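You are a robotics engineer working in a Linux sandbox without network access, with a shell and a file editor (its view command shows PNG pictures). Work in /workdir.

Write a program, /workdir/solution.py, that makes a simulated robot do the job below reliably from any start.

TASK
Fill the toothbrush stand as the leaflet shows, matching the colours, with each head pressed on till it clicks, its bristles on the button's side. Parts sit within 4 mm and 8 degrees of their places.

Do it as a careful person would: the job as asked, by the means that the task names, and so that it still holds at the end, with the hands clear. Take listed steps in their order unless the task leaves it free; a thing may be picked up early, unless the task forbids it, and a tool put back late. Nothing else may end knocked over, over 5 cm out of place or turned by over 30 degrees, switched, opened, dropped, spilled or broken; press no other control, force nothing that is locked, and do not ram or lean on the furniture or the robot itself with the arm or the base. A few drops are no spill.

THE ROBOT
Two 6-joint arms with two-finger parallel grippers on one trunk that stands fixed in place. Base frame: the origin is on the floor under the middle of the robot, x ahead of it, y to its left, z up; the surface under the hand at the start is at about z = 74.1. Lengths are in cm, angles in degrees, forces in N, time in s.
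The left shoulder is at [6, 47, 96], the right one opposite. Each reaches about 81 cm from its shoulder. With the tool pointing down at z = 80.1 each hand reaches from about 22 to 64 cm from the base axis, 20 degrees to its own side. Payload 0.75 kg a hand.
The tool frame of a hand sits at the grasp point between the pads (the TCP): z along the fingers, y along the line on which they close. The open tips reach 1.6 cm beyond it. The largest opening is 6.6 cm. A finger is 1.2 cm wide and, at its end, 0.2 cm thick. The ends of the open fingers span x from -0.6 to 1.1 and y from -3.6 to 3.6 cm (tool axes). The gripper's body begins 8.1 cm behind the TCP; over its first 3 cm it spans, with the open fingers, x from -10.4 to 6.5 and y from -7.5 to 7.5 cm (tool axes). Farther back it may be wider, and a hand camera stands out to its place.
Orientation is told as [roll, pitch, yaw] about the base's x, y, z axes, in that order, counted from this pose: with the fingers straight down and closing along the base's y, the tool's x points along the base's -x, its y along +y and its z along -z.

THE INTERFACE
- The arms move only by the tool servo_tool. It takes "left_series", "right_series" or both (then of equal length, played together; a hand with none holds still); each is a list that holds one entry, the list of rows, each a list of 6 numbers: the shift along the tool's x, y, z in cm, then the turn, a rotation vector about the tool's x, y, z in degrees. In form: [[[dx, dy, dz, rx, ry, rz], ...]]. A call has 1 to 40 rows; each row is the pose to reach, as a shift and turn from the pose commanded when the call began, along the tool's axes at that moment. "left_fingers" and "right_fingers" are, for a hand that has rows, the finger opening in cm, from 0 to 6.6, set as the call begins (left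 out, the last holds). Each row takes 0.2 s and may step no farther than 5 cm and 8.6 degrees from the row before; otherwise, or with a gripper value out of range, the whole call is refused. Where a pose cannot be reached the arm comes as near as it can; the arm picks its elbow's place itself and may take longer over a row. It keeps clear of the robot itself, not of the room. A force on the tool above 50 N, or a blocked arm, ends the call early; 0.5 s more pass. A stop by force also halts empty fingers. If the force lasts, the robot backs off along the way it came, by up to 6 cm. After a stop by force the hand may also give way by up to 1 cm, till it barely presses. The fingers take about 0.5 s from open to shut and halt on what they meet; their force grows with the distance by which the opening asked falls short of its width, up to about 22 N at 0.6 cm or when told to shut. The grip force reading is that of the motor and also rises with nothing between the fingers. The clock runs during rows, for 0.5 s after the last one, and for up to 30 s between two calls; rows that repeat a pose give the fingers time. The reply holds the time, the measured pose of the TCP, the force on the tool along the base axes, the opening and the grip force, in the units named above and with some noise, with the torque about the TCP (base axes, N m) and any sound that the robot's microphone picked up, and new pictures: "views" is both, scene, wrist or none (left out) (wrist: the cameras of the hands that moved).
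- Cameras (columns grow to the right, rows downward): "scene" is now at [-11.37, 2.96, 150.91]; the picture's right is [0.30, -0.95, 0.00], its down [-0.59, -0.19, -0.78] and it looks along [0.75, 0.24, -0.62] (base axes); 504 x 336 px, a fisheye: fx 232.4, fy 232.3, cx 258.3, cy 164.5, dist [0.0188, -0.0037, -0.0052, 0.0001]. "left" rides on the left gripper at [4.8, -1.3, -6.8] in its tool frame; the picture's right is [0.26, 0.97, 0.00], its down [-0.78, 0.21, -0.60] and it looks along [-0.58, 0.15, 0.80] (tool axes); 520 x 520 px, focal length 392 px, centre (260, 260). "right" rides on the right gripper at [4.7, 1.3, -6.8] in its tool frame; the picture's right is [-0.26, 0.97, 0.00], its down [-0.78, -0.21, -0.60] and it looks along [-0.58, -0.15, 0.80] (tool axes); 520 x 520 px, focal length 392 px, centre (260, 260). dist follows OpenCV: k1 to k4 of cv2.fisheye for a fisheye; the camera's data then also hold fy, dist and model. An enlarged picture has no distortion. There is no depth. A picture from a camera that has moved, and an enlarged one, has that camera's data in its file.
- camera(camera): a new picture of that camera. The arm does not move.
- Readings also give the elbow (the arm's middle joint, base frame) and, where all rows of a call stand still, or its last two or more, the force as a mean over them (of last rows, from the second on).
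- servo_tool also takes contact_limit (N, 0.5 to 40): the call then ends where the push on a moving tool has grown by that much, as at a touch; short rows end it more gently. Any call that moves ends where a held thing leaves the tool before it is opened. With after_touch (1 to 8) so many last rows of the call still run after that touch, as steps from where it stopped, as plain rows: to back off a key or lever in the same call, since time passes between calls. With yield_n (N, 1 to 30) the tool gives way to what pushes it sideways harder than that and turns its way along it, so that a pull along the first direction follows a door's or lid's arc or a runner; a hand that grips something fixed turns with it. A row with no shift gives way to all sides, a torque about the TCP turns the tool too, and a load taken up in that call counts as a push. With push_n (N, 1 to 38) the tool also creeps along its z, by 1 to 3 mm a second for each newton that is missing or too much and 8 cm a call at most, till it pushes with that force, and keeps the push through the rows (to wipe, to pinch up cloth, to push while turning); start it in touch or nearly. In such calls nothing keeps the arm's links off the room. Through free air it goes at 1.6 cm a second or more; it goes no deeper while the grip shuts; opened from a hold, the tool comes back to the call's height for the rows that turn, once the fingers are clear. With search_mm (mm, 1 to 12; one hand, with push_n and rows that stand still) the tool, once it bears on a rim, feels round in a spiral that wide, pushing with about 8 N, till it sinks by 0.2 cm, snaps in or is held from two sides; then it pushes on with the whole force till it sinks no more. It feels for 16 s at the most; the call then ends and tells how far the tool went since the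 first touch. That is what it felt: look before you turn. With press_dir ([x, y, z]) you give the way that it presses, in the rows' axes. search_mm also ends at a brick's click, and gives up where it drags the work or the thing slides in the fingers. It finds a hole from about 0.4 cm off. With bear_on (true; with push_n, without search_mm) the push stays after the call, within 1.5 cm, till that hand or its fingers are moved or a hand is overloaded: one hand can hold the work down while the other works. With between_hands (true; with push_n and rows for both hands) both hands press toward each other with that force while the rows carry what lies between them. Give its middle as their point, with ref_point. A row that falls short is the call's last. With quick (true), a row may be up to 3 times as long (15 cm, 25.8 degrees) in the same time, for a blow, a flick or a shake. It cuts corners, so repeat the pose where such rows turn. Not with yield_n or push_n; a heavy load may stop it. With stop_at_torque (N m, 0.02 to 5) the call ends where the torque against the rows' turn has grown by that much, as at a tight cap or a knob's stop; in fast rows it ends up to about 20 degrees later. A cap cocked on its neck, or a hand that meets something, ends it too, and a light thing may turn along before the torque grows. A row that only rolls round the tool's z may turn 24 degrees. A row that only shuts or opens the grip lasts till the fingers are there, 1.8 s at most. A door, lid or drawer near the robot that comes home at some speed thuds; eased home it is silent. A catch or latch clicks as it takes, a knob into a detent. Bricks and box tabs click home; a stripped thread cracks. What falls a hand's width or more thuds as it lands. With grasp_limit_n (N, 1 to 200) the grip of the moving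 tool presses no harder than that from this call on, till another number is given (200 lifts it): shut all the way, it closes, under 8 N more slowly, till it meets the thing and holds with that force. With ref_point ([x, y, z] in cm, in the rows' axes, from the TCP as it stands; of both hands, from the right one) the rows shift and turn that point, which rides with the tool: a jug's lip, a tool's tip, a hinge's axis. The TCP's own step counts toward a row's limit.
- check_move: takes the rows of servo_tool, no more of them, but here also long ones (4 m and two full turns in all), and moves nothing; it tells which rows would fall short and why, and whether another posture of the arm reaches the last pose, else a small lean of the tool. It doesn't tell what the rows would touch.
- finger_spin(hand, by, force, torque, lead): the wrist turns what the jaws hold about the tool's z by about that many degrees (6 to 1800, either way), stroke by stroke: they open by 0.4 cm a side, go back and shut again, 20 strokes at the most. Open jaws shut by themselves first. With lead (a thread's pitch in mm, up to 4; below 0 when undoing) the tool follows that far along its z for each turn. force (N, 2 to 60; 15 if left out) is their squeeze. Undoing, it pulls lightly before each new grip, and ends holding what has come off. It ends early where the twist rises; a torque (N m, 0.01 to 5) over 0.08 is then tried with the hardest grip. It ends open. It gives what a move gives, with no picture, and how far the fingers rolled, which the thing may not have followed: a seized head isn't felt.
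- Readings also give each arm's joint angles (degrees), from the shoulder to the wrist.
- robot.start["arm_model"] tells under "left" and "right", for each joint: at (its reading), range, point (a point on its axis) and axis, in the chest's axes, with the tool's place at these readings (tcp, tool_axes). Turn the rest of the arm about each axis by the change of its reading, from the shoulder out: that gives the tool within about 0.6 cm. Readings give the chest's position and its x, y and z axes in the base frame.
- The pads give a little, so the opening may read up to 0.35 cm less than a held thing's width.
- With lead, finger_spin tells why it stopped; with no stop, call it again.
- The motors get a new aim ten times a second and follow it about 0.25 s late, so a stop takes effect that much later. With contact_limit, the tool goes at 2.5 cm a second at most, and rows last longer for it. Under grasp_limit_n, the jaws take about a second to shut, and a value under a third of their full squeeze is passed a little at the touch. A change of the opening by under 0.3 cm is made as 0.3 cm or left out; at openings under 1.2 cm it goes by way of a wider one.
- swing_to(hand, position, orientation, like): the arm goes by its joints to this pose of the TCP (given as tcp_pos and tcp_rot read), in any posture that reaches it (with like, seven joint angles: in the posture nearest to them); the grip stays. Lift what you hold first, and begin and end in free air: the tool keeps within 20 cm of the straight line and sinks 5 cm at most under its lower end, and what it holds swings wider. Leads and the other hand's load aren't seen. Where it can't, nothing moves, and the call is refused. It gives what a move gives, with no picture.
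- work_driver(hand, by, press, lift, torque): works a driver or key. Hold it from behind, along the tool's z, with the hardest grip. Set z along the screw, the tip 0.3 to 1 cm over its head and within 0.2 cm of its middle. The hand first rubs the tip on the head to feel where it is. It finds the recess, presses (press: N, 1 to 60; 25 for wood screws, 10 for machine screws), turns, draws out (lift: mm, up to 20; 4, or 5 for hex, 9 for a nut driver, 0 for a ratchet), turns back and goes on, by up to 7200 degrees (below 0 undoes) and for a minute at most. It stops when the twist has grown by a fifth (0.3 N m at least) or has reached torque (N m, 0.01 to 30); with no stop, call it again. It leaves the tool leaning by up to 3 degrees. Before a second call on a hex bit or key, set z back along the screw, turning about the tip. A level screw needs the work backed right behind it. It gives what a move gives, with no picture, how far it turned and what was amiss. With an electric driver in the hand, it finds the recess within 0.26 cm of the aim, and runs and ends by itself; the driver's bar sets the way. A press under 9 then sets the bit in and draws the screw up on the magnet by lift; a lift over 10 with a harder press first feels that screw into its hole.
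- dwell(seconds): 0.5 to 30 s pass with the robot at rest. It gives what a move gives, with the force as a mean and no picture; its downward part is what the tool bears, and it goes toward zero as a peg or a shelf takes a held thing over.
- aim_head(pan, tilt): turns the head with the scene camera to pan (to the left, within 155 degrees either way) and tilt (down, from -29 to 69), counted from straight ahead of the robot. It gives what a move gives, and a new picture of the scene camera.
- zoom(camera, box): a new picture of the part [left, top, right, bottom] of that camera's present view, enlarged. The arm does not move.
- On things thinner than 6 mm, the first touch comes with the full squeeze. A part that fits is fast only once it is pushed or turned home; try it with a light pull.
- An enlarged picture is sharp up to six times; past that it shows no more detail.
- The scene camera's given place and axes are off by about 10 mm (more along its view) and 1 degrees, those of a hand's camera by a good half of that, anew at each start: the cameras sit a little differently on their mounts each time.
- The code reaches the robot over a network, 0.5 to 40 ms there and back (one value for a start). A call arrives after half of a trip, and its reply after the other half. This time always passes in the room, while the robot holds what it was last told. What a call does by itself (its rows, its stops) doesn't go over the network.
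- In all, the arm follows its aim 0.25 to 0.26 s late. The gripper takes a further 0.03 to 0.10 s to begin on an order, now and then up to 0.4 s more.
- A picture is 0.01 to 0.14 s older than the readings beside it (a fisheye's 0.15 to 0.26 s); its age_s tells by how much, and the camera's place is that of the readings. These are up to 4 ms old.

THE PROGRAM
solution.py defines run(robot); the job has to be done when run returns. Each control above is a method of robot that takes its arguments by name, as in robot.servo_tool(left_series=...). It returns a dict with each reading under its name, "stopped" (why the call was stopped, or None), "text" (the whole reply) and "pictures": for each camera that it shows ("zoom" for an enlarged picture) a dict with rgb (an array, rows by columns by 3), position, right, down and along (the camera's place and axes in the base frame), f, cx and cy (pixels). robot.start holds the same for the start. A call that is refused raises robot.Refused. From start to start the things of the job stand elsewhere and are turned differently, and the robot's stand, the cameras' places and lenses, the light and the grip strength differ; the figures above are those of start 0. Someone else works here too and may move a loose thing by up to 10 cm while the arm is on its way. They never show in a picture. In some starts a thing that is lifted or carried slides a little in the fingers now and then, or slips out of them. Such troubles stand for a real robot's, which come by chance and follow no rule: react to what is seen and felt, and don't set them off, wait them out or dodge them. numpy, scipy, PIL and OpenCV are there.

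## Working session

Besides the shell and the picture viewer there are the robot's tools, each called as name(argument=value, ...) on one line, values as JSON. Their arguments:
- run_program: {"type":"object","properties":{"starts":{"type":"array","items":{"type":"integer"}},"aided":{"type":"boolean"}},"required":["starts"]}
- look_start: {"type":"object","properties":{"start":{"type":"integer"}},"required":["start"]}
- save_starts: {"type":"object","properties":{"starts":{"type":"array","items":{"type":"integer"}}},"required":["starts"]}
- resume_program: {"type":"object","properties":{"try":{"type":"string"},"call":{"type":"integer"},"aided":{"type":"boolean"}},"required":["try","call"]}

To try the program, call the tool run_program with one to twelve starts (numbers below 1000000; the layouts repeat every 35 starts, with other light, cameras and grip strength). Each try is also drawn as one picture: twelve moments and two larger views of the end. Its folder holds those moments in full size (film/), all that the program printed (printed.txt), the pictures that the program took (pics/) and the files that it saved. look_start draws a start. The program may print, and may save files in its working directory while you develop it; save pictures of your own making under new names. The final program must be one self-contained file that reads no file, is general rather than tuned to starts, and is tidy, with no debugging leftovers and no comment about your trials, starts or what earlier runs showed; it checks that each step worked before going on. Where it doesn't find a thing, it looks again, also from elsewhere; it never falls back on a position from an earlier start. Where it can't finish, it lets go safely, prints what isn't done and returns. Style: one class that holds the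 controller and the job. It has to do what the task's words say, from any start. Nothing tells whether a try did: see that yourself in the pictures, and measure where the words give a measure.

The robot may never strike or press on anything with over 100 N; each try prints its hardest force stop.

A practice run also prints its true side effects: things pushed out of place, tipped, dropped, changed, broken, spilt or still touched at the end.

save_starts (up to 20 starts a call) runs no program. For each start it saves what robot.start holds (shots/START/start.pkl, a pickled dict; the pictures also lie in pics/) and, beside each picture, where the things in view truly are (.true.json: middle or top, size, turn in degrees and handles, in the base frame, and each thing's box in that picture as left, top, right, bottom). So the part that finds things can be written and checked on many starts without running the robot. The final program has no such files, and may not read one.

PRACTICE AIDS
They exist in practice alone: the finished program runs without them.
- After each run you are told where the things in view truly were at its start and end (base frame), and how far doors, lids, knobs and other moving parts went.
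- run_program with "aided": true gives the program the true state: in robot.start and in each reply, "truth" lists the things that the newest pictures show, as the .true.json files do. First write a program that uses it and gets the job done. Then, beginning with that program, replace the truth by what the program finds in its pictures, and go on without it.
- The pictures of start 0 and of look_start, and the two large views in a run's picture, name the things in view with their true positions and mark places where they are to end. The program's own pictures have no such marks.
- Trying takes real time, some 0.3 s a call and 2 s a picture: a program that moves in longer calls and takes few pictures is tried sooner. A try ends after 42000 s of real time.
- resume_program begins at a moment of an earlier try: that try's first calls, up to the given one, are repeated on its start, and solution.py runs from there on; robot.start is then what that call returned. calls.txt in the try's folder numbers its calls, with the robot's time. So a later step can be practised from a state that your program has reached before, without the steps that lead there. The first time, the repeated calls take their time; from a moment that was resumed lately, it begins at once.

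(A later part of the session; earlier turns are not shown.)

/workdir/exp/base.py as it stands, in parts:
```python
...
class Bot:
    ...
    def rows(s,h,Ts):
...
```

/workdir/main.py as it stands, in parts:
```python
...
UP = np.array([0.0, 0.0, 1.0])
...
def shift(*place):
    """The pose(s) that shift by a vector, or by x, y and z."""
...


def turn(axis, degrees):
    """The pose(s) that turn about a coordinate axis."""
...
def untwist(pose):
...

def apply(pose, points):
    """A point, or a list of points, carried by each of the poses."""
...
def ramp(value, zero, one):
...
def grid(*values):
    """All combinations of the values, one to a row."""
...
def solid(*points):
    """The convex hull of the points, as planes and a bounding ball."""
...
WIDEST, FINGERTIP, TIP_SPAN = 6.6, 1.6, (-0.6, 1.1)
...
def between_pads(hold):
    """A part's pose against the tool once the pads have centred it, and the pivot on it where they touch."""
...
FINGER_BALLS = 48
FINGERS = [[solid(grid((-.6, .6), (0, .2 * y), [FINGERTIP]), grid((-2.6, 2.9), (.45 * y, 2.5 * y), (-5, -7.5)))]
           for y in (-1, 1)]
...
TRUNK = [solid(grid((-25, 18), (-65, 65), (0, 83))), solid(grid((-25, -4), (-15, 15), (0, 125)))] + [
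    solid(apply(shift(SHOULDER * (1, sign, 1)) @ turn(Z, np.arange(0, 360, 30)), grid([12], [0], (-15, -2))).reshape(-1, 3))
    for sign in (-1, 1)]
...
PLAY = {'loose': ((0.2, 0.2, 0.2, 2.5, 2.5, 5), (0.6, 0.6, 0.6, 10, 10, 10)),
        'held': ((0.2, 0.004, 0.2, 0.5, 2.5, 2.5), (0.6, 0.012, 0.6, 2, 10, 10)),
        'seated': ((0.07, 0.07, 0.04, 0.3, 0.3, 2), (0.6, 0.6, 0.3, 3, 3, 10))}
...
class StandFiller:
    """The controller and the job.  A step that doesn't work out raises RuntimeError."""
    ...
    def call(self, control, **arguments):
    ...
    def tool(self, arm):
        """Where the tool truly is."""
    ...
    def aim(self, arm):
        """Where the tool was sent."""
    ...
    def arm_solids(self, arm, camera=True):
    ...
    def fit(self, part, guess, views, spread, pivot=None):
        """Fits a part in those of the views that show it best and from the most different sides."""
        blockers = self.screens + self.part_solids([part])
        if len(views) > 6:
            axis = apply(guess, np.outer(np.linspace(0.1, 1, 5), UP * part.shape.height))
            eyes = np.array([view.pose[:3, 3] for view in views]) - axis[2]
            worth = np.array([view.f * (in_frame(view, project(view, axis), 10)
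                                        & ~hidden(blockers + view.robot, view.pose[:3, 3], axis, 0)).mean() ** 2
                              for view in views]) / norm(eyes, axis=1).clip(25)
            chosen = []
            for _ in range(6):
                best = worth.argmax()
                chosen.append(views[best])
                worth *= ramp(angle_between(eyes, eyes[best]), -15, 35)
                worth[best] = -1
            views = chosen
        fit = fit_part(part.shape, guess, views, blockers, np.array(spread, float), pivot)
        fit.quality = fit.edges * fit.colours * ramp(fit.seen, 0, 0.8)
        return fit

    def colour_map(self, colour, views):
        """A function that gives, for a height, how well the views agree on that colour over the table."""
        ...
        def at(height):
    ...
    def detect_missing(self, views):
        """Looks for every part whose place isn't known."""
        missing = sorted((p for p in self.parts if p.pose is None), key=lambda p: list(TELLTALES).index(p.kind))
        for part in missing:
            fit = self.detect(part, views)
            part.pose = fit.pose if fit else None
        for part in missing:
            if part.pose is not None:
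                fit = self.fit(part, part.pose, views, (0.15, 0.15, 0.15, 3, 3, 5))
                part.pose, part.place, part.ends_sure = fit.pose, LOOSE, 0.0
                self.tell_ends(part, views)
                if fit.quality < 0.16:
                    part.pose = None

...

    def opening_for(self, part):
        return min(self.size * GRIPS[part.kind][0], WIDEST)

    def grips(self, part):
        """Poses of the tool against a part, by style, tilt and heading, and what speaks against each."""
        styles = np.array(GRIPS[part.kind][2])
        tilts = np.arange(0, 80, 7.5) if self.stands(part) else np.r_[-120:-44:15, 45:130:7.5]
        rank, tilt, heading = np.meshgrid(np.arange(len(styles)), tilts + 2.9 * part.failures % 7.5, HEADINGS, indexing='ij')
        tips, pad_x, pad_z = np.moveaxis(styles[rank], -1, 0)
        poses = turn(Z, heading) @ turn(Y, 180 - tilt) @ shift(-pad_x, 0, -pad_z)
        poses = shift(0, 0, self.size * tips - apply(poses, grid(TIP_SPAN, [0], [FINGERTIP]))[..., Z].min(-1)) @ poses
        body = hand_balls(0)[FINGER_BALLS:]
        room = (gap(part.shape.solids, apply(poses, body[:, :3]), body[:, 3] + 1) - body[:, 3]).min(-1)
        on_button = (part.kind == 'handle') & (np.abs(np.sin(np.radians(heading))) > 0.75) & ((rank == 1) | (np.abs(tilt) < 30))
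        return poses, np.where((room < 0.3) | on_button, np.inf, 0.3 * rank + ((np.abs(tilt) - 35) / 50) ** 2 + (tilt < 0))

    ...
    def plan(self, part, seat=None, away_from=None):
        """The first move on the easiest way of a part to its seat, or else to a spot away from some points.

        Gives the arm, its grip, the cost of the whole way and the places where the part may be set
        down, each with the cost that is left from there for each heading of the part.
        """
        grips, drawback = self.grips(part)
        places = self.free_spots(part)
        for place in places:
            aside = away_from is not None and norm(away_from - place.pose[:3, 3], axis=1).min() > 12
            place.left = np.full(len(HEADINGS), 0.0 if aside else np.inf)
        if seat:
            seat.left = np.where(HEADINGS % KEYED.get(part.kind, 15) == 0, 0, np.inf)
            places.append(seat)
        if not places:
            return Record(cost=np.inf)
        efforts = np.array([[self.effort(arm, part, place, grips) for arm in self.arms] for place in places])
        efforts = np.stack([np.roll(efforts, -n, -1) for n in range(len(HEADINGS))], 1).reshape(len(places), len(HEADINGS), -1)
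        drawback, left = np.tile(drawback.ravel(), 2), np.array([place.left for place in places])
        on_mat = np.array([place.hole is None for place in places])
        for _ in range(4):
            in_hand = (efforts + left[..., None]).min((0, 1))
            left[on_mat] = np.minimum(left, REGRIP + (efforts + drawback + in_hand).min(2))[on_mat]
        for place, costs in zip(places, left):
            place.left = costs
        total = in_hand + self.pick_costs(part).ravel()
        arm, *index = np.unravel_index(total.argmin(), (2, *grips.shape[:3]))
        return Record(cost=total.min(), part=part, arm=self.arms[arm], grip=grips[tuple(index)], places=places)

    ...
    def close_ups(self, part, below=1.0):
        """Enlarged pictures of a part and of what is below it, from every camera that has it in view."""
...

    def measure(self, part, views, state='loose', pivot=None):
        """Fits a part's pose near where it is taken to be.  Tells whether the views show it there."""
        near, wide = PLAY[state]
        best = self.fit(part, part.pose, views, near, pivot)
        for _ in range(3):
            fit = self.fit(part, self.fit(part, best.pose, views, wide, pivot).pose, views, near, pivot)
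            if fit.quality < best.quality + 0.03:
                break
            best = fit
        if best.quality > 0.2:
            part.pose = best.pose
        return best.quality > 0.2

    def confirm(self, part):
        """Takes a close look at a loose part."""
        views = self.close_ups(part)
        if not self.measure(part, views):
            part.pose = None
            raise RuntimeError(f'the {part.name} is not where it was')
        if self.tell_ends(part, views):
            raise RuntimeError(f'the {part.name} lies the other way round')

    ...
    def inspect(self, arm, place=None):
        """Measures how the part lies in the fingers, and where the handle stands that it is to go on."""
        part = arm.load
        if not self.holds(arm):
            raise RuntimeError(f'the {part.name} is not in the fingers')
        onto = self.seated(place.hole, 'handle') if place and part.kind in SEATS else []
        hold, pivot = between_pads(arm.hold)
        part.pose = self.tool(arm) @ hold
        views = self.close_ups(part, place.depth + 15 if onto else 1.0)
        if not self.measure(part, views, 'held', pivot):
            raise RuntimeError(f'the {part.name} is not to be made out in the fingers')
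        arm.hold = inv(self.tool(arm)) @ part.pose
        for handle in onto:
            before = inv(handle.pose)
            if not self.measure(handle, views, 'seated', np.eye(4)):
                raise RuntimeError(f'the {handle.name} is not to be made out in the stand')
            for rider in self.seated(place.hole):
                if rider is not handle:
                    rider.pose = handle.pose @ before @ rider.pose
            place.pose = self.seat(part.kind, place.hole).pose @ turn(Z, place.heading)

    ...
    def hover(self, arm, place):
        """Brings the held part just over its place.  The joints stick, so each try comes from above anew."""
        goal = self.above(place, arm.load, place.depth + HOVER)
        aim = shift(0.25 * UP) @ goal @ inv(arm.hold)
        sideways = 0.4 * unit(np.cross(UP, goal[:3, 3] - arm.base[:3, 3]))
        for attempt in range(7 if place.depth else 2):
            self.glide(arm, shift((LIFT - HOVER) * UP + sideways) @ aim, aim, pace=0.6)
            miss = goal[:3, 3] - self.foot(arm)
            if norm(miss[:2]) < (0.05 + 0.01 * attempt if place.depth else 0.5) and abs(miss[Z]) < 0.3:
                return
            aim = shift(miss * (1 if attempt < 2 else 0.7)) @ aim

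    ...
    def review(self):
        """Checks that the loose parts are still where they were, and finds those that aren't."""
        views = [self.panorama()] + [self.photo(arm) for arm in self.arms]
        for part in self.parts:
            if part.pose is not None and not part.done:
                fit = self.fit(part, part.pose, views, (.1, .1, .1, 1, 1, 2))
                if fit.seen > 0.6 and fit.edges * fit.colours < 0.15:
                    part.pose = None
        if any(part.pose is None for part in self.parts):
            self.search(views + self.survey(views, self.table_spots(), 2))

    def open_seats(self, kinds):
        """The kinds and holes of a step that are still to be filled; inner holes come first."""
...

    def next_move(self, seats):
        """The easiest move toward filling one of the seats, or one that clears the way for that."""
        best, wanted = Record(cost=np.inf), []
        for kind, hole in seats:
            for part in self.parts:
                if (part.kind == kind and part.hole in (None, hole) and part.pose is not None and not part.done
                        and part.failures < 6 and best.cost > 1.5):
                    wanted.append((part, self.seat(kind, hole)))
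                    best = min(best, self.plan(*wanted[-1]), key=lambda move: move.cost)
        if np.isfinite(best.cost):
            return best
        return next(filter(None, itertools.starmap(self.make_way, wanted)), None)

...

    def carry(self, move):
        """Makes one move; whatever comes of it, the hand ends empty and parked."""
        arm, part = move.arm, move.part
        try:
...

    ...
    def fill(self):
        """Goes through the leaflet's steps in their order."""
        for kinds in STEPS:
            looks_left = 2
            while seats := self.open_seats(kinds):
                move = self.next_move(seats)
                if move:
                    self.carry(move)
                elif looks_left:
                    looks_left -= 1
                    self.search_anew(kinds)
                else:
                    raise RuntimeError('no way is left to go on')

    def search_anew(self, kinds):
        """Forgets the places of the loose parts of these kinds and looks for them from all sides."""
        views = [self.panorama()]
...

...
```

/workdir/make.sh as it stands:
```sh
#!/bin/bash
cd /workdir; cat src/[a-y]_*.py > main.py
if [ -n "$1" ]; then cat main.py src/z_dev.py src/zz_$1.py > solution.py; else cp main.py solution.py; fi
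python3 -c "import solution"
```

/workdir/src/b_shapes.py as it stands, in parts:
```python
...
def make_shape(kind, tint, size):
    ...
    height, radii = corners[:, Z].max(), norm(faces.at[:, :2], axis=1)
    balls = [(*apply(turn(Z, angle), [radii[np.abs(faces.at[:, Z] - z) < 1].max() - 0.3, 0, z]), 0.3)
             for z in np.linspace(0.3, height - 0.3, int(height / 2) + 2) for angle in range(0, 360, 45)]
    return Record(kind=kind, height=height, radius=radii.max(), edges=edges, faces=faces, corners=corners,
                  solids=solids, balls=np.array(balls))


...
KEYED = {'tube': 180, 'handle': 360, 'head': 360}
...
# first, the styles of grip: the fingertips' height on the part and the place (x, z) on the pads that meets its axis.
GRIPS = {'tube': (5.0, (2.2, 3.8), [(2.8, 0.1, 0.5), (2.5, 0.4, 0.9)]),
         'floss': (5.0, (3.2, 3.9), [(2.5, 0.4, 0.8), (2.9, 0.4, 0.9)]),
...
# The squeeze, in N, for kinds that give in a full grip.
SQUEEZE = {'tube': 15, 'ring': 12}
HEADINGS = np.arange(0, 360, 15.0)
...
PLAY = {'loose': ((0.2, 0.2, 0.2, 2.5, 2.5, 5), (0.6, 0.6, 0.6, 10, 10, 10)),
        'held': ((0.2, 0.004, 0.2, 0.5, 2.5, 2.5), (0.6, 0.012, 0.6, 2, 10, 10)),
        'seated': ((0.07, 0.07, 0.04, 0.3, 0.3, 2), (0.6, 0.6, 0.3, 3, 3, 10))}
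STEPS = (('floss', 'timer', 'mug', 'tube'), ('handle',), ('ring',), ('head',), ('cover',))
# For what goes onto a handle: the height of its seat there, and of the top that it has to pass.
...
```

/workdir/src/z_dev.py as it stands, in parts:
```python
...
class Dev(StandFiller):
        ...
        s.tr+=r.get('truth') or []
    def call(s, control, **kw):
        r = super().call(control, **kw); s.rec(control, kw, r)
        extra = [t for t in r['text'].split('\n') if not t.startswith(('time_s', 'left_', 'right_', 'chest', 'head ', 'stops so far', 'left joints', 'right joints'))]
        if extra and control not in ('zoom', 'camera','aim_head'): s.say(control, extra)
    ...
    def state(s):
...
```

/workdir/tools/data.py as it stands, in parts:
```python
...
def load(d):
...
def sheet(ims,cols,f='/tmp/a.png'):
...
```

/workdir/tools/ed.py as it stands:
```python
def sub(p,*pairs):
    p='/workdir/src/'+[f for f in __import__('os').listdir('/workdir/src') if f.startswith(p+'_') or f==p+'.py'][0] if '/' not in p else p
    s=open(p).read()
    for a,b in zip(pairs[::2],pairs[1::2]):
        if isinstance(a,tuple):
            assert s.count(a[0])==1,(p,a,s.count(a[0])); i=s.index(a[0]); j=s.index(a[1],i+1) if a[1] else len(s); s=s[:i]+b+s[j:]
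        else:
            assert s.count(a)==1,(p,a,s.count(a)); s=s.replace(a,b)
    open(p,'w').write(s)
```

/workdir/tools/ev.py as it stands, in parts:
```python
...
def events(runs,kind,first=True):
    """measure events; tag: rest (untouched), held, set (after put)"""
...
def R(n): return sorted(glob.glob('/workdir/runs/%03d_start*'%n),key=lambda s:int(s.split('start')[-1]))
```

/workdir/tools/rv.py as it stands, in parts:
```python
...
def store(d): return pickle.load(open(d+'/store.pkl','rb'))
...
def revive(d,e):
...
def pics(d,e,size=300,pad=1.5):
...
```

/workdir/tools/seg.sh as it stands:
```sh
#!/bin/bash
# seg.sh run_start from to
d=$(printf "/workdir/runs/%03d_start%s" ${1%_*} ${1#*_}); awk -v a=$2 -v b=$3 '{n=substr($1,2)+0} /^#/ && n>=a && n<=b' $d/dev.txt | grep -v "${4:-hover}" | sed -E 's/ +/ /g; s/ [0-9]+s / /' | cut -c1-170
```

View /tmp/a.png

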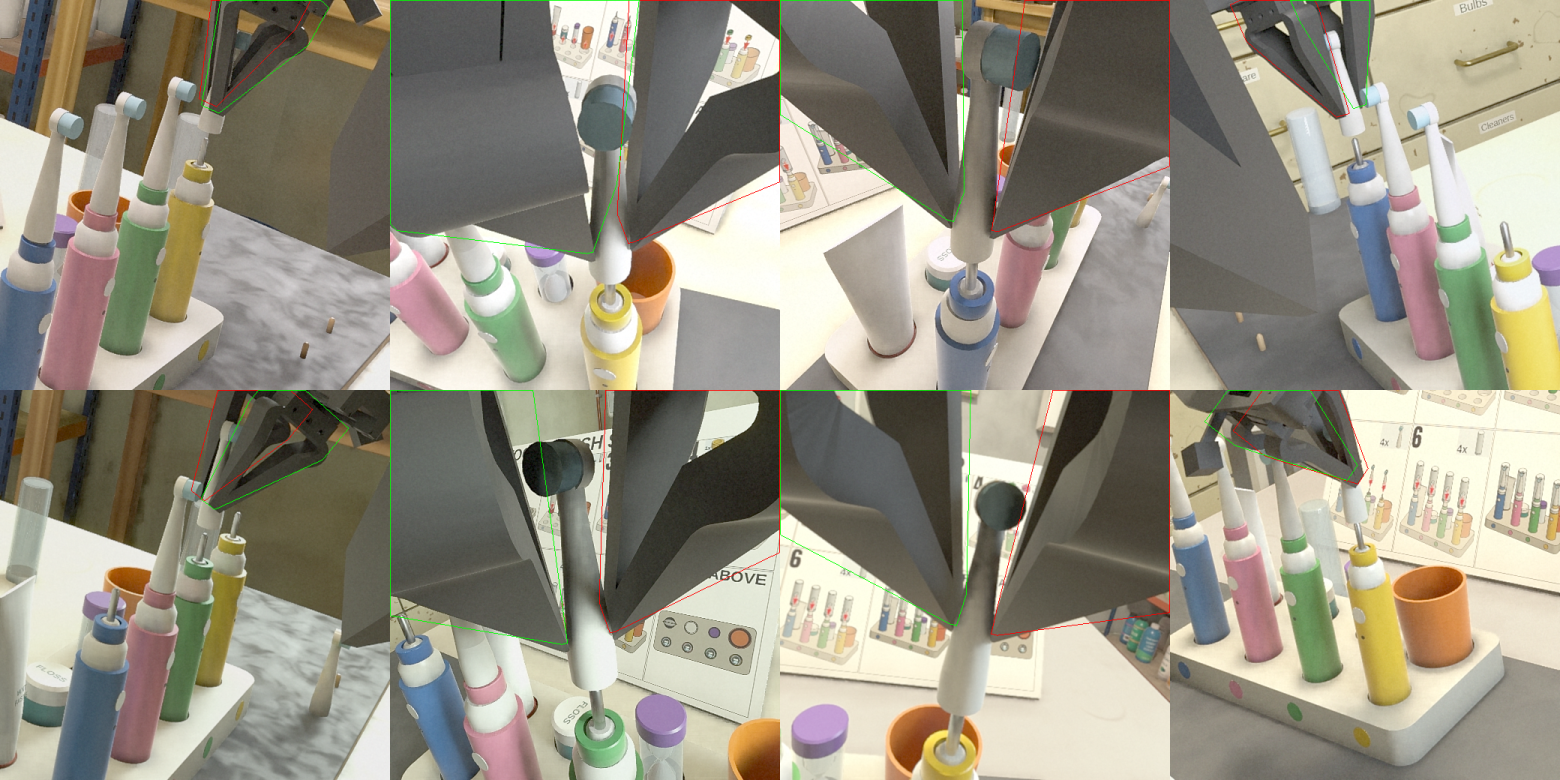

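```bash
cd /workdir; export OMP_NUM_THREADS=1 OPENBLAS_NUM_THREADS=1; cat > tools/hyaw2.py <<'EOF'
import sys; sys.path.insert(0,'/workdir/tools')
from ev import *
import main
def chains(kind,runs):
  for n in runs:
    for d in R(n):
      ch=[]
      for e in store(d):
        if e.what!='measure' or e.state['parts'][e.part]['kind']!=kind: continue
        a=[a for a in e.state['arms'] if a['load']==e.part]; f=getattr(e,'fit',None)
        if a: ch.append(e)
        elif ch:
            if f and e.state['parts'][e.part]['place'].hole is not None: yield d,ch,e
            ch=[]
def fresh(s,V):
    for v in V: v.robot=TRUNK+[q for a in s.arms for q in s.arm_solids(a,camera=a is not v.arm)]
if __name__=='__main__':
  CFG=eval(sys.argv[1]); out={c:[] for c in CFG}
  for d,ch,fin in chains('head',(20,18)):
    ch=ch[:3]; SV=[revive(d,e) for e in ch]
    for c in CFG:
        main.FINGERS[:]=[[solid(grid((-.6,.6),(c[0]*y,.25*y),[FINGERTIP]),grid((-2.6,2.9),(c[1]*y,2.5*y),(-5,-7.5)))] for y in(-1,1)]
        PLAY['held']=(PLAY['held'][0][:5]+(c[2],),PLAY['held'][1]); hold=None
        for e,(s,V) in zip(ch,SV):
            arm=[a for a in s.arms if a.load][0]; p=arm.load; fresh(s,V)
            hold,pv=between_pads(arm.hold if hold is None else hold); p.pose=s.tool(arm)@hold; s.measure(p,V,'held',pv); hold=inv(s.tool(arm))@p.pose
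        out[c].append(untwist(inv(p.pose)@fin.fit.pose)[5])
  for c,v in out.items(): v=np.array(v); print(c,'rms %.2f max %.1f'%(np.sqrt((v**2).mean()),abs(v).max()),v.round().astype(int))
EOF
time python3 tools/hyaw2.py "[(0,.45,2.5),(.1,1.0,2.5),(.1,1.0,5),(.1,1.4,2.5),(.1,1.4,5)]"
```

```text
(0, 0.45, 2.5) rms 2.71 max 7.8 [ 0 -1  1  0 -3  0  0  1  1  0 -2  0  0  0  2 -1 -3  0 -4 -2  1  0  0 -1  0  0 -2  7  0 -1  0  2  0 -4 -8 -4  3 -3  0  2 -3 -5 -2 -2  2  8  2 -3 -3 -3]
(0.1, 1.0, 2.5) rms 1.74 max 4.4 [ 0 -1 -1  0  1  0  0  1  0  0 -4  1  0  0  0 -1 -2  1 -1 -1  1 -2  0 -1  0  0  0  0  0 -1 -1  2  1 -4 -3 -4  4 -3 -1  0 -3 -4 -2  0  0  1  1 -3  0 -3]
(0.1, 1.0, 5) rms 1.91 max 4.4 [-1 -1 -1  0  1  0  0  1  0  0 -4  1  0  0  0 -2 -2  1 -1 -1  0 -2  0 -1  0  0  0  0  0 -1 -1  2  1 -4 -3 -4  4 -3 -1 -1 -3 -4 -2  1  0  2  2 -3  0 -3]
(0.1, 1.4, 2.5) rms 1.84 max 4.8 [ 0 -1 -1  0  1  0  0  1  0  0 -3  1  0  0  0 -1 -2  1 -1 -1  0 -2  0 -1  0  0 -1  0  0 -1 -1  2  1 -4 -2 -4  4 -3 -1  0 -3 -4 -2 -1  0  5  2 -3  1 -3]
(0.1, 1.4, 5) rms 1.91 max 4.3 [-1 -1 -1  0  1  0  0  1  0  0 -4  2  0  0 -1 -2 -2  1 -1 -1  0 -2  0 -1  0  0  0 -1  0 -1 -1  2  1 -4 -2 -4  4 -3 -1 -1 -3 -4 -2 -1  0  4  2 -3  1 -3]
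real	1m33.989s
user	1m32.050s
sys	0m0.640s
```

```bash
cd /workdir; export OMP_NUM_THREADS=1 OPENBLAS_NUM_THREADS=1; cat > /tmp/e1.py <<'EOF'
import sys; sys.path.insert(0,'/workdir/tools')
from ed import sub
sub('a', "(0, .2 * y), [FINGERTIP]), grid((-2.6, 2.9), (.45 * y, 2.5 * y)", "(.1 * y, .25 * y), [FINGERTIP]), grid((-2.6, 2.9), (y, 2.5 * y)")
sub('b', "SQUEEZE = {'tube': 15, 'ring': 12}", "SQUEEZE = {'tube': 10, 'ring': 12}",
 "'tube': (5.0, (2.2, 3.8)", "'tube': (5.0, (1.9, 3.8)",
 ("    balls = [(*apply(turn(Z, angle)", "    return Record(kind=kind, height"),
"""    balls = [(*apply(turn(Z, angle), [radii[np.abs(faces.at[:, Z] - max(z, 0)) < 1].max() - 0.3, 0, z]), 0.3)
             for z in np.r_[-1.5, np.linspace(0.3, height - 0.3, int(height / 2) + 2)] for angle in range(0, 360, 45)]
""",
 "'held': ((0.2, 0.004, 0.2, 0.5, 2.5, 2.5), (0.6, 0.012, 0.6, 2, 10, 10)),",
 "'held': ((0.2, 0.004, 0.2, 0.5, 2.5, 3), (0.6, 0.012, 0.6, 2, 10, 10)),\n        'held softly': ((0.2, 0.06, 0.2, 2, 2.5, 3), (0.6, 0.15, 0.6, 5, 10, 10)),",
 "STEPS = ((", "# Ways in which a part may have slid in the fingers: how far along its axis, and by what angle about the pads.\nSLIDES = np.vstack([grid((1, 2, 3, 4), [0]), grid((0, 1.5, 3), (-20, 20)), grid([0], (-60, -40, 40, 60))])\nSTEPS = ((")
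sub('f', "        return fit\n\n    def colour_map", "        fit.found = fit.edges * fit.colours ** 0.5 * ramp(fit.seen, 0, 0.6) > 0.235\n        return fit\n\n    def colour_map",
 "if fit.quality < 0.16:", "if not fit.found:")
sub('h', ("    def measure(self", "    def confirm"),
'''    def measure(self, part, views, state='loose', pivot=None, rivals=()):
        """Fits a part's pose near where it is taken to be, or near a rival pose that fits clearly better.

        Tells whether the views show it there.
        """
        near, wide = PLAY[state]

        def sought_from(pose):
            return self.fit(part, self.fit(part, pose, views, wide, pivot).pose, views, near, pivot)

        best = self.fit(part, part.pose, views, near, pivot)
        if len(rivals) and best.edges < 0.55:
            rival = max(map(sought_from, rivals), key=lambda fit: fit.quality)
            best = rival if rival.quality > best.quality + 0.04 else best
        for _ in range(3):
            fit = sought_from(best.pose)
            if fit.quality < best.quality + 0.03:
                break
            best = fit
        if best.found:
            part.pose = best.pose
        return best.found

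''',
"""        views = self.close_ups(part, place.depth + 15 if onto else 1.0)
        if not self.measure(part, views, 'held', pivot):
""","""        views = self.close_ups(part, place.depth + 15 if onto else 1 + min(part.shape.height / 3, 3))
        slid = part.pose @ pivot @ turn(Y, SLIDES[:, 1]) @ inv(pivot) @ shift(0, 0, -SLIDES[:, 0])
        state = 'held softly' if part.kind == 'tube' else 'held'
        if not self.measure(part, views, state, pivot, slid[SLIDES[:, 0] < part.shape.height - pivot[Z, 3] + 0.7]):
""",
"""            if norm(miss[:2]) < (0.05 + 0.01 * attempt if place.depth else 0.5) and abs(miss[Z]) < 0.3:
                return
""","""            arrived = norm(miss[:2]) < (0.05 + 0.01 * attempt if place.depth else 0.5) and abs(miss[Z]) < 0.3
            held_up = self.tool(arm)[Z, 3] > aim[Z, 3] + 0.8
            if arrived or held_up:
                return
""")
sub('g', "        return poses, np.where((room < 0.3) | on_button, np.inf, 0.3 * rank + ((np.abs(tilt) - 35) / 50) ** 2 + (tilt < 0))",
 "        drawback = 0.3 * rank + ((np.abs(tilt) - 35) / 50) ** 2 + (tilt < 0) + 0.5 * (part.kind == 'tube') * front_to_back\n        return poses, np.where((room < 0.3) | on_button, np.inf, drawback)",
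 "        on_button = (part.kind == 'handle') & (np.abs(np.sin(np.radians(heading))) > 0.75) & (",
 "        front_to_back = np.abs(np.sin(np.radians(heading))) > 0.75\n        on_button = (part.kind == 'handle') & front_to_back & (",
 ".min() > 12", ".min() > 14")
sub('i', "                if fit.seen > 0.6 and fit.edges * fit.colours < 0.15:", "                if fit.seen > 0.6 and not fit.found:",
 ("    def next_move(self", "    def carry(self"),
'''    def candidates(self, kinds):
        """The parts of a step that have been found and not given up, each with every open seat that it may take."""
        return [(part, self.seat(kind, hole)) for kind, hole in self.open_seats(kinds) for part in self.parts
                if part.kind == kind and part.hole in (None, hole) and part.pose is not None and not part.done and part.failures < 8]

    def next_move(self, kinds):
        """The easiest move toward filling one of a step's seats, or None."""
        best = Record(cost=np.inf)
        for part, seat in self.candidates(kinds):
            if best.cost > 1.5:
                best = min(best, self.plan(part, seat), key=lambda move: move.cost)
        return best if np.isfinite(best.cost) else None

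    def cost_without(self, others, part, seat):
        """What a part's way to its seat would cost if those other parts were gone."""
        poses = [other.pose for other in others]
        for other in others:
            other.pose = None
        cost = self.plan(part, seat).cost
        for other, pose in zip(others, poses):
            other.pose = pose
        return cost

    def make_way(self, kinds):
        """A move that sets aside the loose part which most hinders a step, or None if that wouldn't help."""
        for part, seat in self.candidates(kinds):
            points = np.array([self.middle(part), seat.pose[:3, 3]])
            loose = [p for p in self.parts if p is not part and p.pose is not None and not p.done]
            near = [(p, distance) for p in loose if (distance := norm(points - self.middle(p), axis=1).min()) < 20]
            if np.isfinite(self.cost_without([p for p, _ in near], part, seat)):
                for other, _ in sorted(near, key=lambda entry: min(self.cost_without(entry[:1], part, seat), 20) + entry[1] / 10):
                    move = self.plan(other, away_from=np.vstack([points, self.middle(other)]))
                    if np.isfinite(move.cost):
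                        part.failures += 1
                        return move
        return None

''',
 ("        for kinds in STEPS:", "    def search_anew"),
'''        for kinds in STEPS:
            looks = moves = 0
            while self.open_seats(kinds):
                move = self.next_move(kinds) or (self.make_way(kinds) if looks else None)
                if move and moves < 24:
                    moves += 1
                    self.carry(move)
                elif not move and looks < 3:
                    looks += 1
                    self.search_anew(kinds)
                else:
                    raise RuntimeError('no way is left to go on')

''')
sub('g', "    def opening_for(self", "    def middle(self, part):\n        return apply(part.pose, UP * part.shape.height / 2)\n\n    def opening_for(self")
sub('z', "    def call(s, control, **kw):\n", "    def call(s, control, **kw):\n        if time.time()-s.t0>6000 or len(s.log)>4500: raise KeyboardInterrupt('CAP')\n")
EOF
python3 /tmp/e1.py && ./make.sh full; grep -h "cpu " runs/020_start*/dev.txt
cat > tools/held.py <<'EOF'
"""held.py runs share [kind]: replays in-hand measurements, as they were and after a made-up slide"""
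import sys; sys.path.insert(0,'/workdir/tools')
from hyaw2 import *
rng=np.random.default_rng(0); rows={}; T=[]
def insp(s,arm,V,hold):
    arm.hold=hold; s.close_ups=lambda *a:V; s.holds=lambda a:True; F=[]
    s.fit=lambda *a:(F.append(StandFiller.fit(s,*a)),F[-1])[1]; t=time.time()
    try: s.inspect(arm)
    except RuntimeError: return None,F[0],max(F,key=lambda f:f.quality)
    finally: T.append(time.time()-t)
    return arm.hold,F[0],next(f for f in F if f.pose is arm.load.pose)
for e in events([d for n in sys.argv[1].split(',') for d in R(int(n))],(sys.argv[3:] or [None])[0]):
    if e.tag!='held' or rng.random()>float(sys.argv[2]): continue
    s,V=revive(e.d,e); fresh(s,V); arm=[a for a in s.arms if a.load][0]; p=arm.load; h0=arm.hold
    h,f0,f=insp(s,arm,V,h0); old=getattr(e,'fit',None)
    if h is None or old is None or norm(untwist(inv(old.pose)@f.pose)/[.3,.3,.3,4,4,6 if p.kind in KEYED else 999])>1:
        print('DIFF',e.id,p.kind,'none' if h is None else untwist(inv(h0)@h),'e%.2f c%.2f'%(f.edges,f.colours),'old',old and (untwist(inv(s.tool(arm)@h0)@old.pose),round(old.edges,2)))
    if h is None or p.kind=='ring': continue
    _,pv=between_pads(h); drop=rng.uniform(.5,min(4,p.shape.height-pv[2,3])); ang=rng.normal(0,10)
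    g,g0,gf=insp(s,arm,V,h@pv@turn(Y,ang)@inv(pv)@shift(0,0,drop)); ok=g is not None and norm((inv(h)@g)[:3,3])<.3
    rows.setdefault(p.kind,[]).append([ok,g is None,g0.edges])
    if not ok: print('  miss',e.id,p.kind,'drop %.1f ang %.0f'%(drop,ang),'e0 %.2f'%g0.edges,'true e%.2f c%.2f s%.1f got e%.2f c%.2f s%.1f'%(f.edges,f.colours,f.seen,gf.edges,gf.colours,gf.seen),None if g is None else untwist(inv(h)@g))
for k,v in rows.items(): v=np.array(v); print(k,len(v),'ok',v[:,0].sum(),'none',v[:,1].sum(),'first edges max %.2f'%v[:,2].max())
print(np.mean(T),np.max(T))
EOF
time python3 tools/held.py 20 0.15 2>&1 | cut -c1-200
```

```text
#1195 1701s cpu 187 real 2290
#1123 1672s cpu 182 real 2270
#1212 1807s cpu 207 real 2397
#1123 1652s cpu 188 real 2176
#544 1066s cpu 135 real 1223
#1190 1715s cpu 200 real 2268
#1145 1657s cpu 197 real 2272
#2815 4176s cpu 477 real 4944
#1304 2217s cpu 209 real 2720
  miss 18/191 tube drop 3.4 ang 2 e0 0.19 true e0.29 c0.77 s2.0 got e0.35 c0.71 s2.2 [-0.51  0.09 -0.03 -0.37  2.4  -0.78]
floss 7 ok 7.0 none 0.0 first edges max 0.57
tube 4 ok 3.0 none 0.0 first edges max 0.19
handle 16 ok 16.0 none 0.0 first edges max 0.64
head 21 ok 21.0 none 0.0 first edges max 0.32
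cover 15 ok 15.0 none 0.0 first edges max 0.39
mug 1 ok 1.0 none 0.0 first edges max 0.37
timer 2 ok 2.0 none 0.0 first edges max 0.20
0.9488090351744966 2.513117790222168
real	2m28.632s
user	2m21.909s
sys	0m1.257s
```

```bash
cd /workdir; export OMP_NUM_THREADS=1 OPENBLAS_NUM_THREADS=1; (python3 tools/held.py 20,18 1 tube 2>&1 | cut -c1-200) & python3 tools/rv.py 20_18 191; tools/seg.sh 20_18 170 215 'hover|lower' | cut -c1-140; wait
```

```text
#176 CARRY tube right cost 3.0 grip h4.8 tilt 45 from [30.92 4.91 73.91] tilt 0.1 yaw 21
#180 measure tube 3 d [ 0.01 0.09 0.03 0.01 0.01 -0.14] e0.39 c0.89 s2.7
#181 creep [ 0.03 -0.01 -0.04 0.04 0.04 0.65] [-1.8, -3.1, 1.8]
#184 measure tube 3 d [-0.06 -0.02 0.07 0.13 -0.04 -0.16] e0.55 c0.87 s2.2
#185 creep [-0.02 -0.03 -0.07 -0.06 0.55 -0.04] [-0.9, -2.9, 1.6]
#186 width 2.41 15 12.7
#187 lift [-0.07 -0.18 1.69] [2.4, 3.8, -5.2]
#188 lift [-0.06 -0.21 2.63] [2.1, 3.4, -4.4]
#191 measure tube 3 d [ 0.04 0.02 0.12 0.13 -0.51 -4.15] e0.28 c0.75 s1.9
#191 put 4 [52.71 7.67 75.3 ] tilt 0.0 yaw 9
#195 measure tube 3 d [ 0.03 -0.06 -0.01 0. -0.79 3.16] e0.36 c0.89 s2.1
#196 hover [-0.24 -0.21 2.5 ] [-0.4 0.7 0.2] [-3.5, -2.4, 0.3]
#197 hover [ 0.17 -0.02 3.05] [-0.4 0.3 0.2] [0.1, 0.7, 0.9]
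#198 hover [-0.18 -0.04 2.17] [-0.6 0.9 0.1] [-5.0, -5.2, 0.1]
#199 hover [0.11 0.21 3.18] [-0.2 0.1 0.1] [0.7, 0.0, 0.5]
#200 hover [-0.05 -0.1 2.46] [-0.5 0.2 0.1] [-4.1, -3.6, 0.3]
#201 hover [ 0.11 -0.03 2.78] [-0.4 0.3 0.1] [-3.2, -2.8, 1.0]
#202 hover [-0.02 0.07 2.95] [-0.3 0.1 0.1] [-1.9, -1.4, -0.6]
#205 measure tube 3 d [ 0.02 -0.09 -0.05 -0.9 -0.55 -2.22] e0.37 c0.87 s2.0
#206 hover [-0.21 -0.31 2.4 ] [-0.4 0.6 0.1] [-2.5, -3.1, 0.3]
#207 hover [0.07 0.16 2.75] [-0.5 0.2 -0.1] [-4.9, -4.5, 0.7]
#208 hover [0.12 0.04 3.22] [-0.1 0.1 0. ] [-0.4, -0.5, 0.2]
#209 hover [-0.04 -0.02 2.64] [-0.1 0.2 0.2] [-2.4, -2.0, 0.6]
#212 measure tube 3 d [ 0.05 -0.04 0.03 -0.46 -0.7 0.03] e0.38 c0.88 s2.1
#213 lower [0.17 0.04 2.42] [-0.2 0.2 -0.1] [-4.3, -3.5, 1.2]
#214 lower [-0.04 -0.04 1.44] [-0. 0.3 -0. ] [0.9, 0.4, 1.1]
#215 lower [0.09 0.15 1.06] [ 0.1 -0.4 -0.1] [-1.6, -2.3, 1.6]
DIFF 14/279 tube [ 0.11  0.28  0.07 -0.43 -0.46  1.7 ] e0.43 c0.91 old (array([-0.07,  0.05,  0.09, -0.33, -0.01,  0.15]), np.float64(0.41))
DIFF 14/319 tube [ 0.12  0.15 -0.19 -1.02  0.26  2.14] e0.48 c0.93 old (array([ 0.04, -0.1 , -0.06, -1.38,  0.37,  0.63]), np.float64(0.38))
DIFF 16/239 tube [ 0.03  0.49  0.19  1.61  1.52 -1.7 ] e0.42 c0.89 old (array([-0.05, -0.  ,  0.04, -0.21,  1.35, -0.23]), np.float64(0.33))
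  miss 16/246 tube drop 1.9 ang -2 e0 0.10 true e0.29 c0.86 s0.9 got e0.34 c0.91 s1.0 [ -0.17   0.4    0.05   2.57   1.68 -12.49]
  miss 18/191 tube drop 2.3 ang 4 e0 0.21 true e0.29 c0.77 s2.0 got e0.36 c0.73 s2.1 [-0.52  0.11 -0.03  0.28  2.29 -1.67]
  miss 18/212 tube drop 1.7 ang 3 e0 0.17 true e0.42 c0.88 s2.2 got e0.35 c0.86 s2.2 [-0.27  0.13  0.15 -1.26 -0.33 -0.02]
DIFF 44/141 tube [ 0.68  0.26 -0.84 -0.99  4.77  3.1 ] e0.42 c0.92 old (array([ 0.44,  0.08, -0.43, -0.1 ,  2.28, -0.44]), np.float64(0.32))
DIFF 45/138 tube [-0.02 -0.21  0.   -2.02  0.73  0.01] e0.45 c0.90 old (array([ 0.21, -0.1 , -0.29, -1.38,  2.49,  4.37]), np.float64(0.39))
DIFF 45/147 tube [-0.    0.19 -0.05  0.48  0.84 -9.55] e0.51 c0.93 old (array([-0.03,  0.  ,  0.04,  0.05,  0.25, -0.6 ]), np.float64(0.41))
DIFF 46/207 tube [-0.01  0.33  0.01 -0.82 -0.27 -1.92] e0.44 c0.89 old (array([-0.05,  0.36,  0.03,  1.91, -0.22,  6.48]), np.float64(0.43))
DIFF 1/220 tube [ 0.14 -0.14 -0.14  0.06 -0.64 -0.19] e0.46 c0.90 old (array([ 0.36, -0.09,  0.06, -0.47, -4.11,  3.14]), np.float64(0.5))
DIFF 1/225 tube [-0.26 -0.01 -0.14  0.36  3.53 -2.3 ] e0.46 c0.90 old (array([-0.11,  0.17, -0.01,  2.31,  2.34, -0.77]), np.float64(0.41))
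DIFF 1/239 tube [-1.71 -0.09  0.23 -0.85 22.25 -5.02] e0.52 c1.00 old (array([-1.45,  0.05,  0.29, -0.26, 21.73, -4.93]), np.float64(0.39))
DIFF 2/239 tube [-0.1   0.04 -0.12  0.42  0.56 -0.11] e0.47 c0.96 old (array([-0.24, -0.03,  0.04,  0.  ,  2.09, -5.68]), np.float64(0.45))
DIFF 2/244 tube [-0.13 -0.04 -0.28 -0.03 -0.37  5.21] e0.57 c0.97 old (array([-0.02,  0.02, -0.03,  0.42, -0.63, -1.56]), np.float64(0.51))
DIFF 2/289 tube [-0.56  0.03 -0.11  1.03  5.12  0.4 ] e0.53 c0.95 old (array([-0.39,  0.06, -0.08,  1.71,  0.45,  9.91]), np.float64(0.45))
DIFF 2/293 tube [-0.12 -0.03  0.02 -0.07  4.81 -9.81] e0.55 c0.96 old (array([-0.18, -0.06,  0.14, -0.83,  5.25, -2.46]), np.float64(0.45))
DIFF 4/273 tube [ 0.01  0.1  -0.12  0.23 -0.19 -1.74] e0.47 c0.96 old (array([ -0.04,   0.03,   0.07,  -0.38,   1.19, -11.42]), np.float64(0.48))
DIFF 4/312 tube [ 0.05  0.13 -0.15  0.88  0.56 -5.21] e0.49 c0.93 old (array([-0.06, -0.13,  0.  , -1.73,  1.68, -1.06]), np.float64(0.39))
DIFF 5/305 tube [-0.73 -0.12 -0.76  0.3  -1.34  0.24] e0.51 c0.80 old (array([-0.06, -0.09, -0.1 , -0.79, -1.34,  1.15]), np.float64(0.4))
DIFF 5/319 tube [-1.03  0.11  0.77 -0.71 20.01 -5.78] e0.51 c0.90 old (array([-0.97,  0.13,  0.78,  2.03, 17.87,  2.28]), np.float64(0.4))
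DIFF 6/136 tube [-1.41 -0.55 -1.33  2.63  3.    4.62] e0.63 c0.93 old (array([-1.25, -0.52, -0.87, -0.59,  5.62, -0.  ]), np.float64(0.52))
DIFF 9/135 tube [ 0.24  0.13 -0.23  1.71 -2.45  2.38] e0.59 c0.88 old (array([ 0.04,  0.  , -0.02,  0.2 , -0.46, -1.08]), np.float64(0.61))
DIFF 10/136 tube [-0.08 -0.32 -0.13 -1.03  1.84  0.44] e0.48 c0.87 old (array([ 0.06, -0.2 ,  0.04, -0.45, -0.18, -1.17]), np.float64(0.4))
DIFF 10/140 tube [-0.   -0.12 -0.2  -0.74  0.11  0.38] e0.45 c0.85 old (array([ 0.06,  0.21, -0.04,  3.02, -1.09,  5.34]), np.float64(0.42))
DIFF 10/149 tube [-0.95  0.09  0.32 -0.95 16.01 -1.26] e0.45 c0.83 old (array([-0.95,  0.15,  0.39,  1.75, 15.17, -4.75]), np.float64(0.41))
DIFF 13/178 tube [-0.29 -0.18 -0.25 -1.19  0.03 -5.08] e0.54 c0.88 old (array([-0.16, -0.06, -0.09, -0.02, -0.99,  0.02]), np.float64(0.5))
DIFF 13/182 tube [-0.06 -0.15 -0.08 -0.7   2.2  15.3 ] e0.57 c0.96 old (array([ 0.07,  0.13,  0.12,  1.82,  1.1 , -4.33]), np.float64(0.5))
tube 62 ok 59.0 none 0.0 first edges max 0.50
1.0861558529638475 1.9120168685913086
```

View /tmp/a.png

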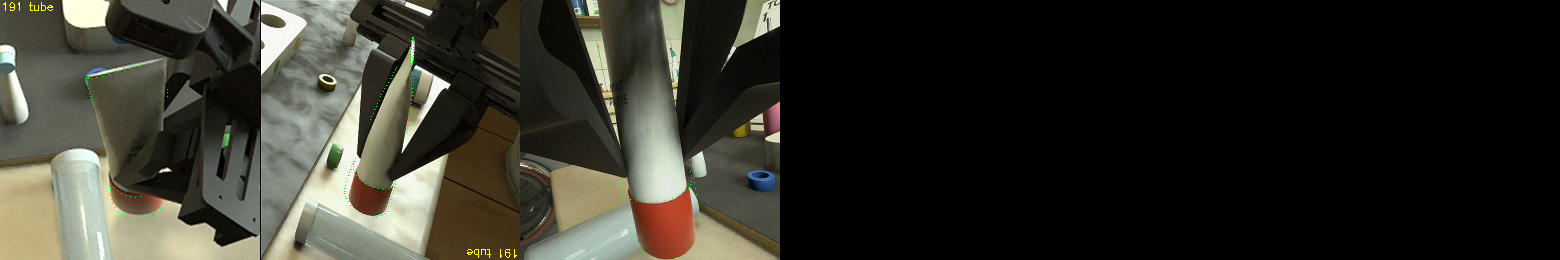

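```bash
cd /workdir; export OMP_NUM_THREADS=1 OPENBLAS_NUM_THREADS=1; cat > /tmp/e1.py <<'EOF'
import sys; sys.path.insert(0,'/workdir/tools')
from ed import sub
sub('b', "        'held softly': ((0.2, 0.06, 0.2, 2, 2.5, 3), (0.6, 0.15, 0.6, 5, 10, 10)),\n", "")
sub('h', "        part.pose = self.tool(arm) @ hold\n", "        hold, state = (arm.hold, 'loose') if part.kind == 'tube' else (hold, 'held')  # The soft tube isn't centred.\n        part.pose = self.tool(arm) @ hold\n",
"        state = 'held softly' if part.kind == 'tube' else 'held'\n", "")
EOF
python3 /tmp/e1.py && ./make.sh full
cat > /tmp/t.py <<'EOF'
import sys; sys.path.insert(0,'/workdir/tools')
from hyaw2 import *
ims=[]
for d,ch,fin in chains('tube',(20,18)):
    hold=None; o=''
    for e in ch:
        s,V=revive(d,e); fresh(s,V); arm=[a for a in s.arms if a.load][0]; p=arm.load
        if hold is not None: arm.hold=hold
        h0=arm.hold; s.close_ups=lambda *a:V; s.holds=lambda a:True; F=[]
        s.fit=lambda *a:(F.append(StandFiller.fit(s,*a)),F[-1])[1]; s.inspect(arm); hold=arm.hold; f=next(f for f in F if f.pose is p.pose)
        u=untwist(inv(h0)@hold); o+=' | e%.2f(%.2f) %.2f %.0f'%(f.edges,e.fit.edges,norm(u[:3]),u[5])
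    print(d[-10:],o,'off-centre %.2f'%apply(hold,between_pads(hold)[1][:3,3])[1],'final yaw %.1f e%.2f'%(untwist(inv(p.pose)@fin.fit.pose)[5],fin.fit.edges))
    e.fit=f
    if len(ims)<18: ims+=pics(d,e,260,1.15)
sheet(ims,6)
EOF
python3 /tmp/t.py
```

```text
020_start7  | e0.41(0.40) 0.17 -2 | e0.45(0.47) 0.10 0 | e0.45(0.43) 0.27 2 off-centre 0.11 final yaw -0.9 e0.59
20_start14  | e0.42(0.42) 0.20 -3 | e0.46(0.38) 0.17 2 | e0.48(0.41) 0.08 -1 off-centre 0.25 final yaw 1.7 e0.64
20_start16  | e0.44(0.42) 0.29 -3 | e0.39(0.33) 0.11 -1 | e0.34(0.28) 0.04 -1 off-centre 0.23 final yaw 5.4 e0.66
20_start18  | e0.36(0.28) 0.29 -6 | e0.45(0.36) 0.65 2 | e0.45(0.37) 0.06 0 | e0.42(0.38) 0.05 -0 off-centre -0.24 final yaw 3.5 e0.54
20_start36  | e0.47(0.44) 0.17 1 | e0.51(0.45) 0.24 -0 | e0.46(0.42) 0.05 -0 | e0.48(0.44) 0.03 -0 off-centre 0.14 final yaw 0.0 e0.62
20_start44  | e0.43(0.32) 1.13 3 | e0.38(0.36) 0.98 -1 | e0.31(0.26) 0.15 -2 off-centre -0.07 final yaw -0.0 e0.64
20_start45  | e0.49(0.39) 0.22 -2 | e0.53(0.47) 0.39 -4 | e0.50(0.41) 0.07 -0 off-centre 0.15 final yaw 4.0 e0.63
20_start46  | e0.45(0.43) 0.34 -1 | e0.48(0.42) 0.32 0 | e0.49(0.42) 0.03 1 off-centre 0.13 final yaw 3.3 e0.65
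018_start1  | e0.45(0.50) 0.24 -0 | e0.48(0.41) 0.07 1 | e0.52(0.39) 1.54 -3 off-centre -0.09 final yaw 7.2 e0.59
018_start2  | e0.47(0.45) 0.15 -0 | e0.53(0.51) 0.28 3 off-centre 0.01 final yaw 0.3 e0.56
018_start2  | e0.51(0.45) 0.44 -1 | e0.54(0.45) 0.10 1 off-centre 0.06 final yaw 3.1 e0.60
018_start2  | e0.53(0.49) 0.88 -3 | e0.56(0.53) 0.10 -2 off-centre 0.03 final yaw 5.1 e0.59
018_start4  | e0.49(0.43) 0.23 1 | e0.49(0.39) 0.11 -2 | e0.47(0.35) 0.66 -1 off-centre -0.10 final yaw 6.0 e0.46
018_start5  | e0.53(0.40) 1.07 -3 | e0.51(0.37) 0.58 3 | e0.51(0.40) 1.41 -5 off-centre -0.10 final yaw 0.9 e0.57
018_start6  | e0.58(0.52) 2.00 5 | e0.38(0.32) 1.47 -3 off-centre -0.04 final yaw -1.3 e0.56
018_start9  | e0.57(0.61) 0.30 0 | e0.61(0.56) 0.13 1 off-centre -0.04 final yaw -6.0 e0.65
18_start10  | e0.49(0.40) 0.37 3 | e0.48(0.42) 0.14 3 | e0.45(0.41) 1.06 -0 off-centre -0.13 final yaw 3.6 e0.61
18_start11  | e0.54(0.43) 0.13 -5 | e0.50(0.43) 0.08 -5 off-centre -0.07 final yaw 7.8 e0.59
18_start12  | e0.63(0.59) 0.34 1 | e0.61(0.48) 0.08 -4 off-centre 0.02 final yaw 3.9 e0.59
18_start13  | e0.57(0.50) 0.21 -6 | e0.56(0.50) 0.02 -3 off-centre -0.08 final yaw 10.5 e0.59
```

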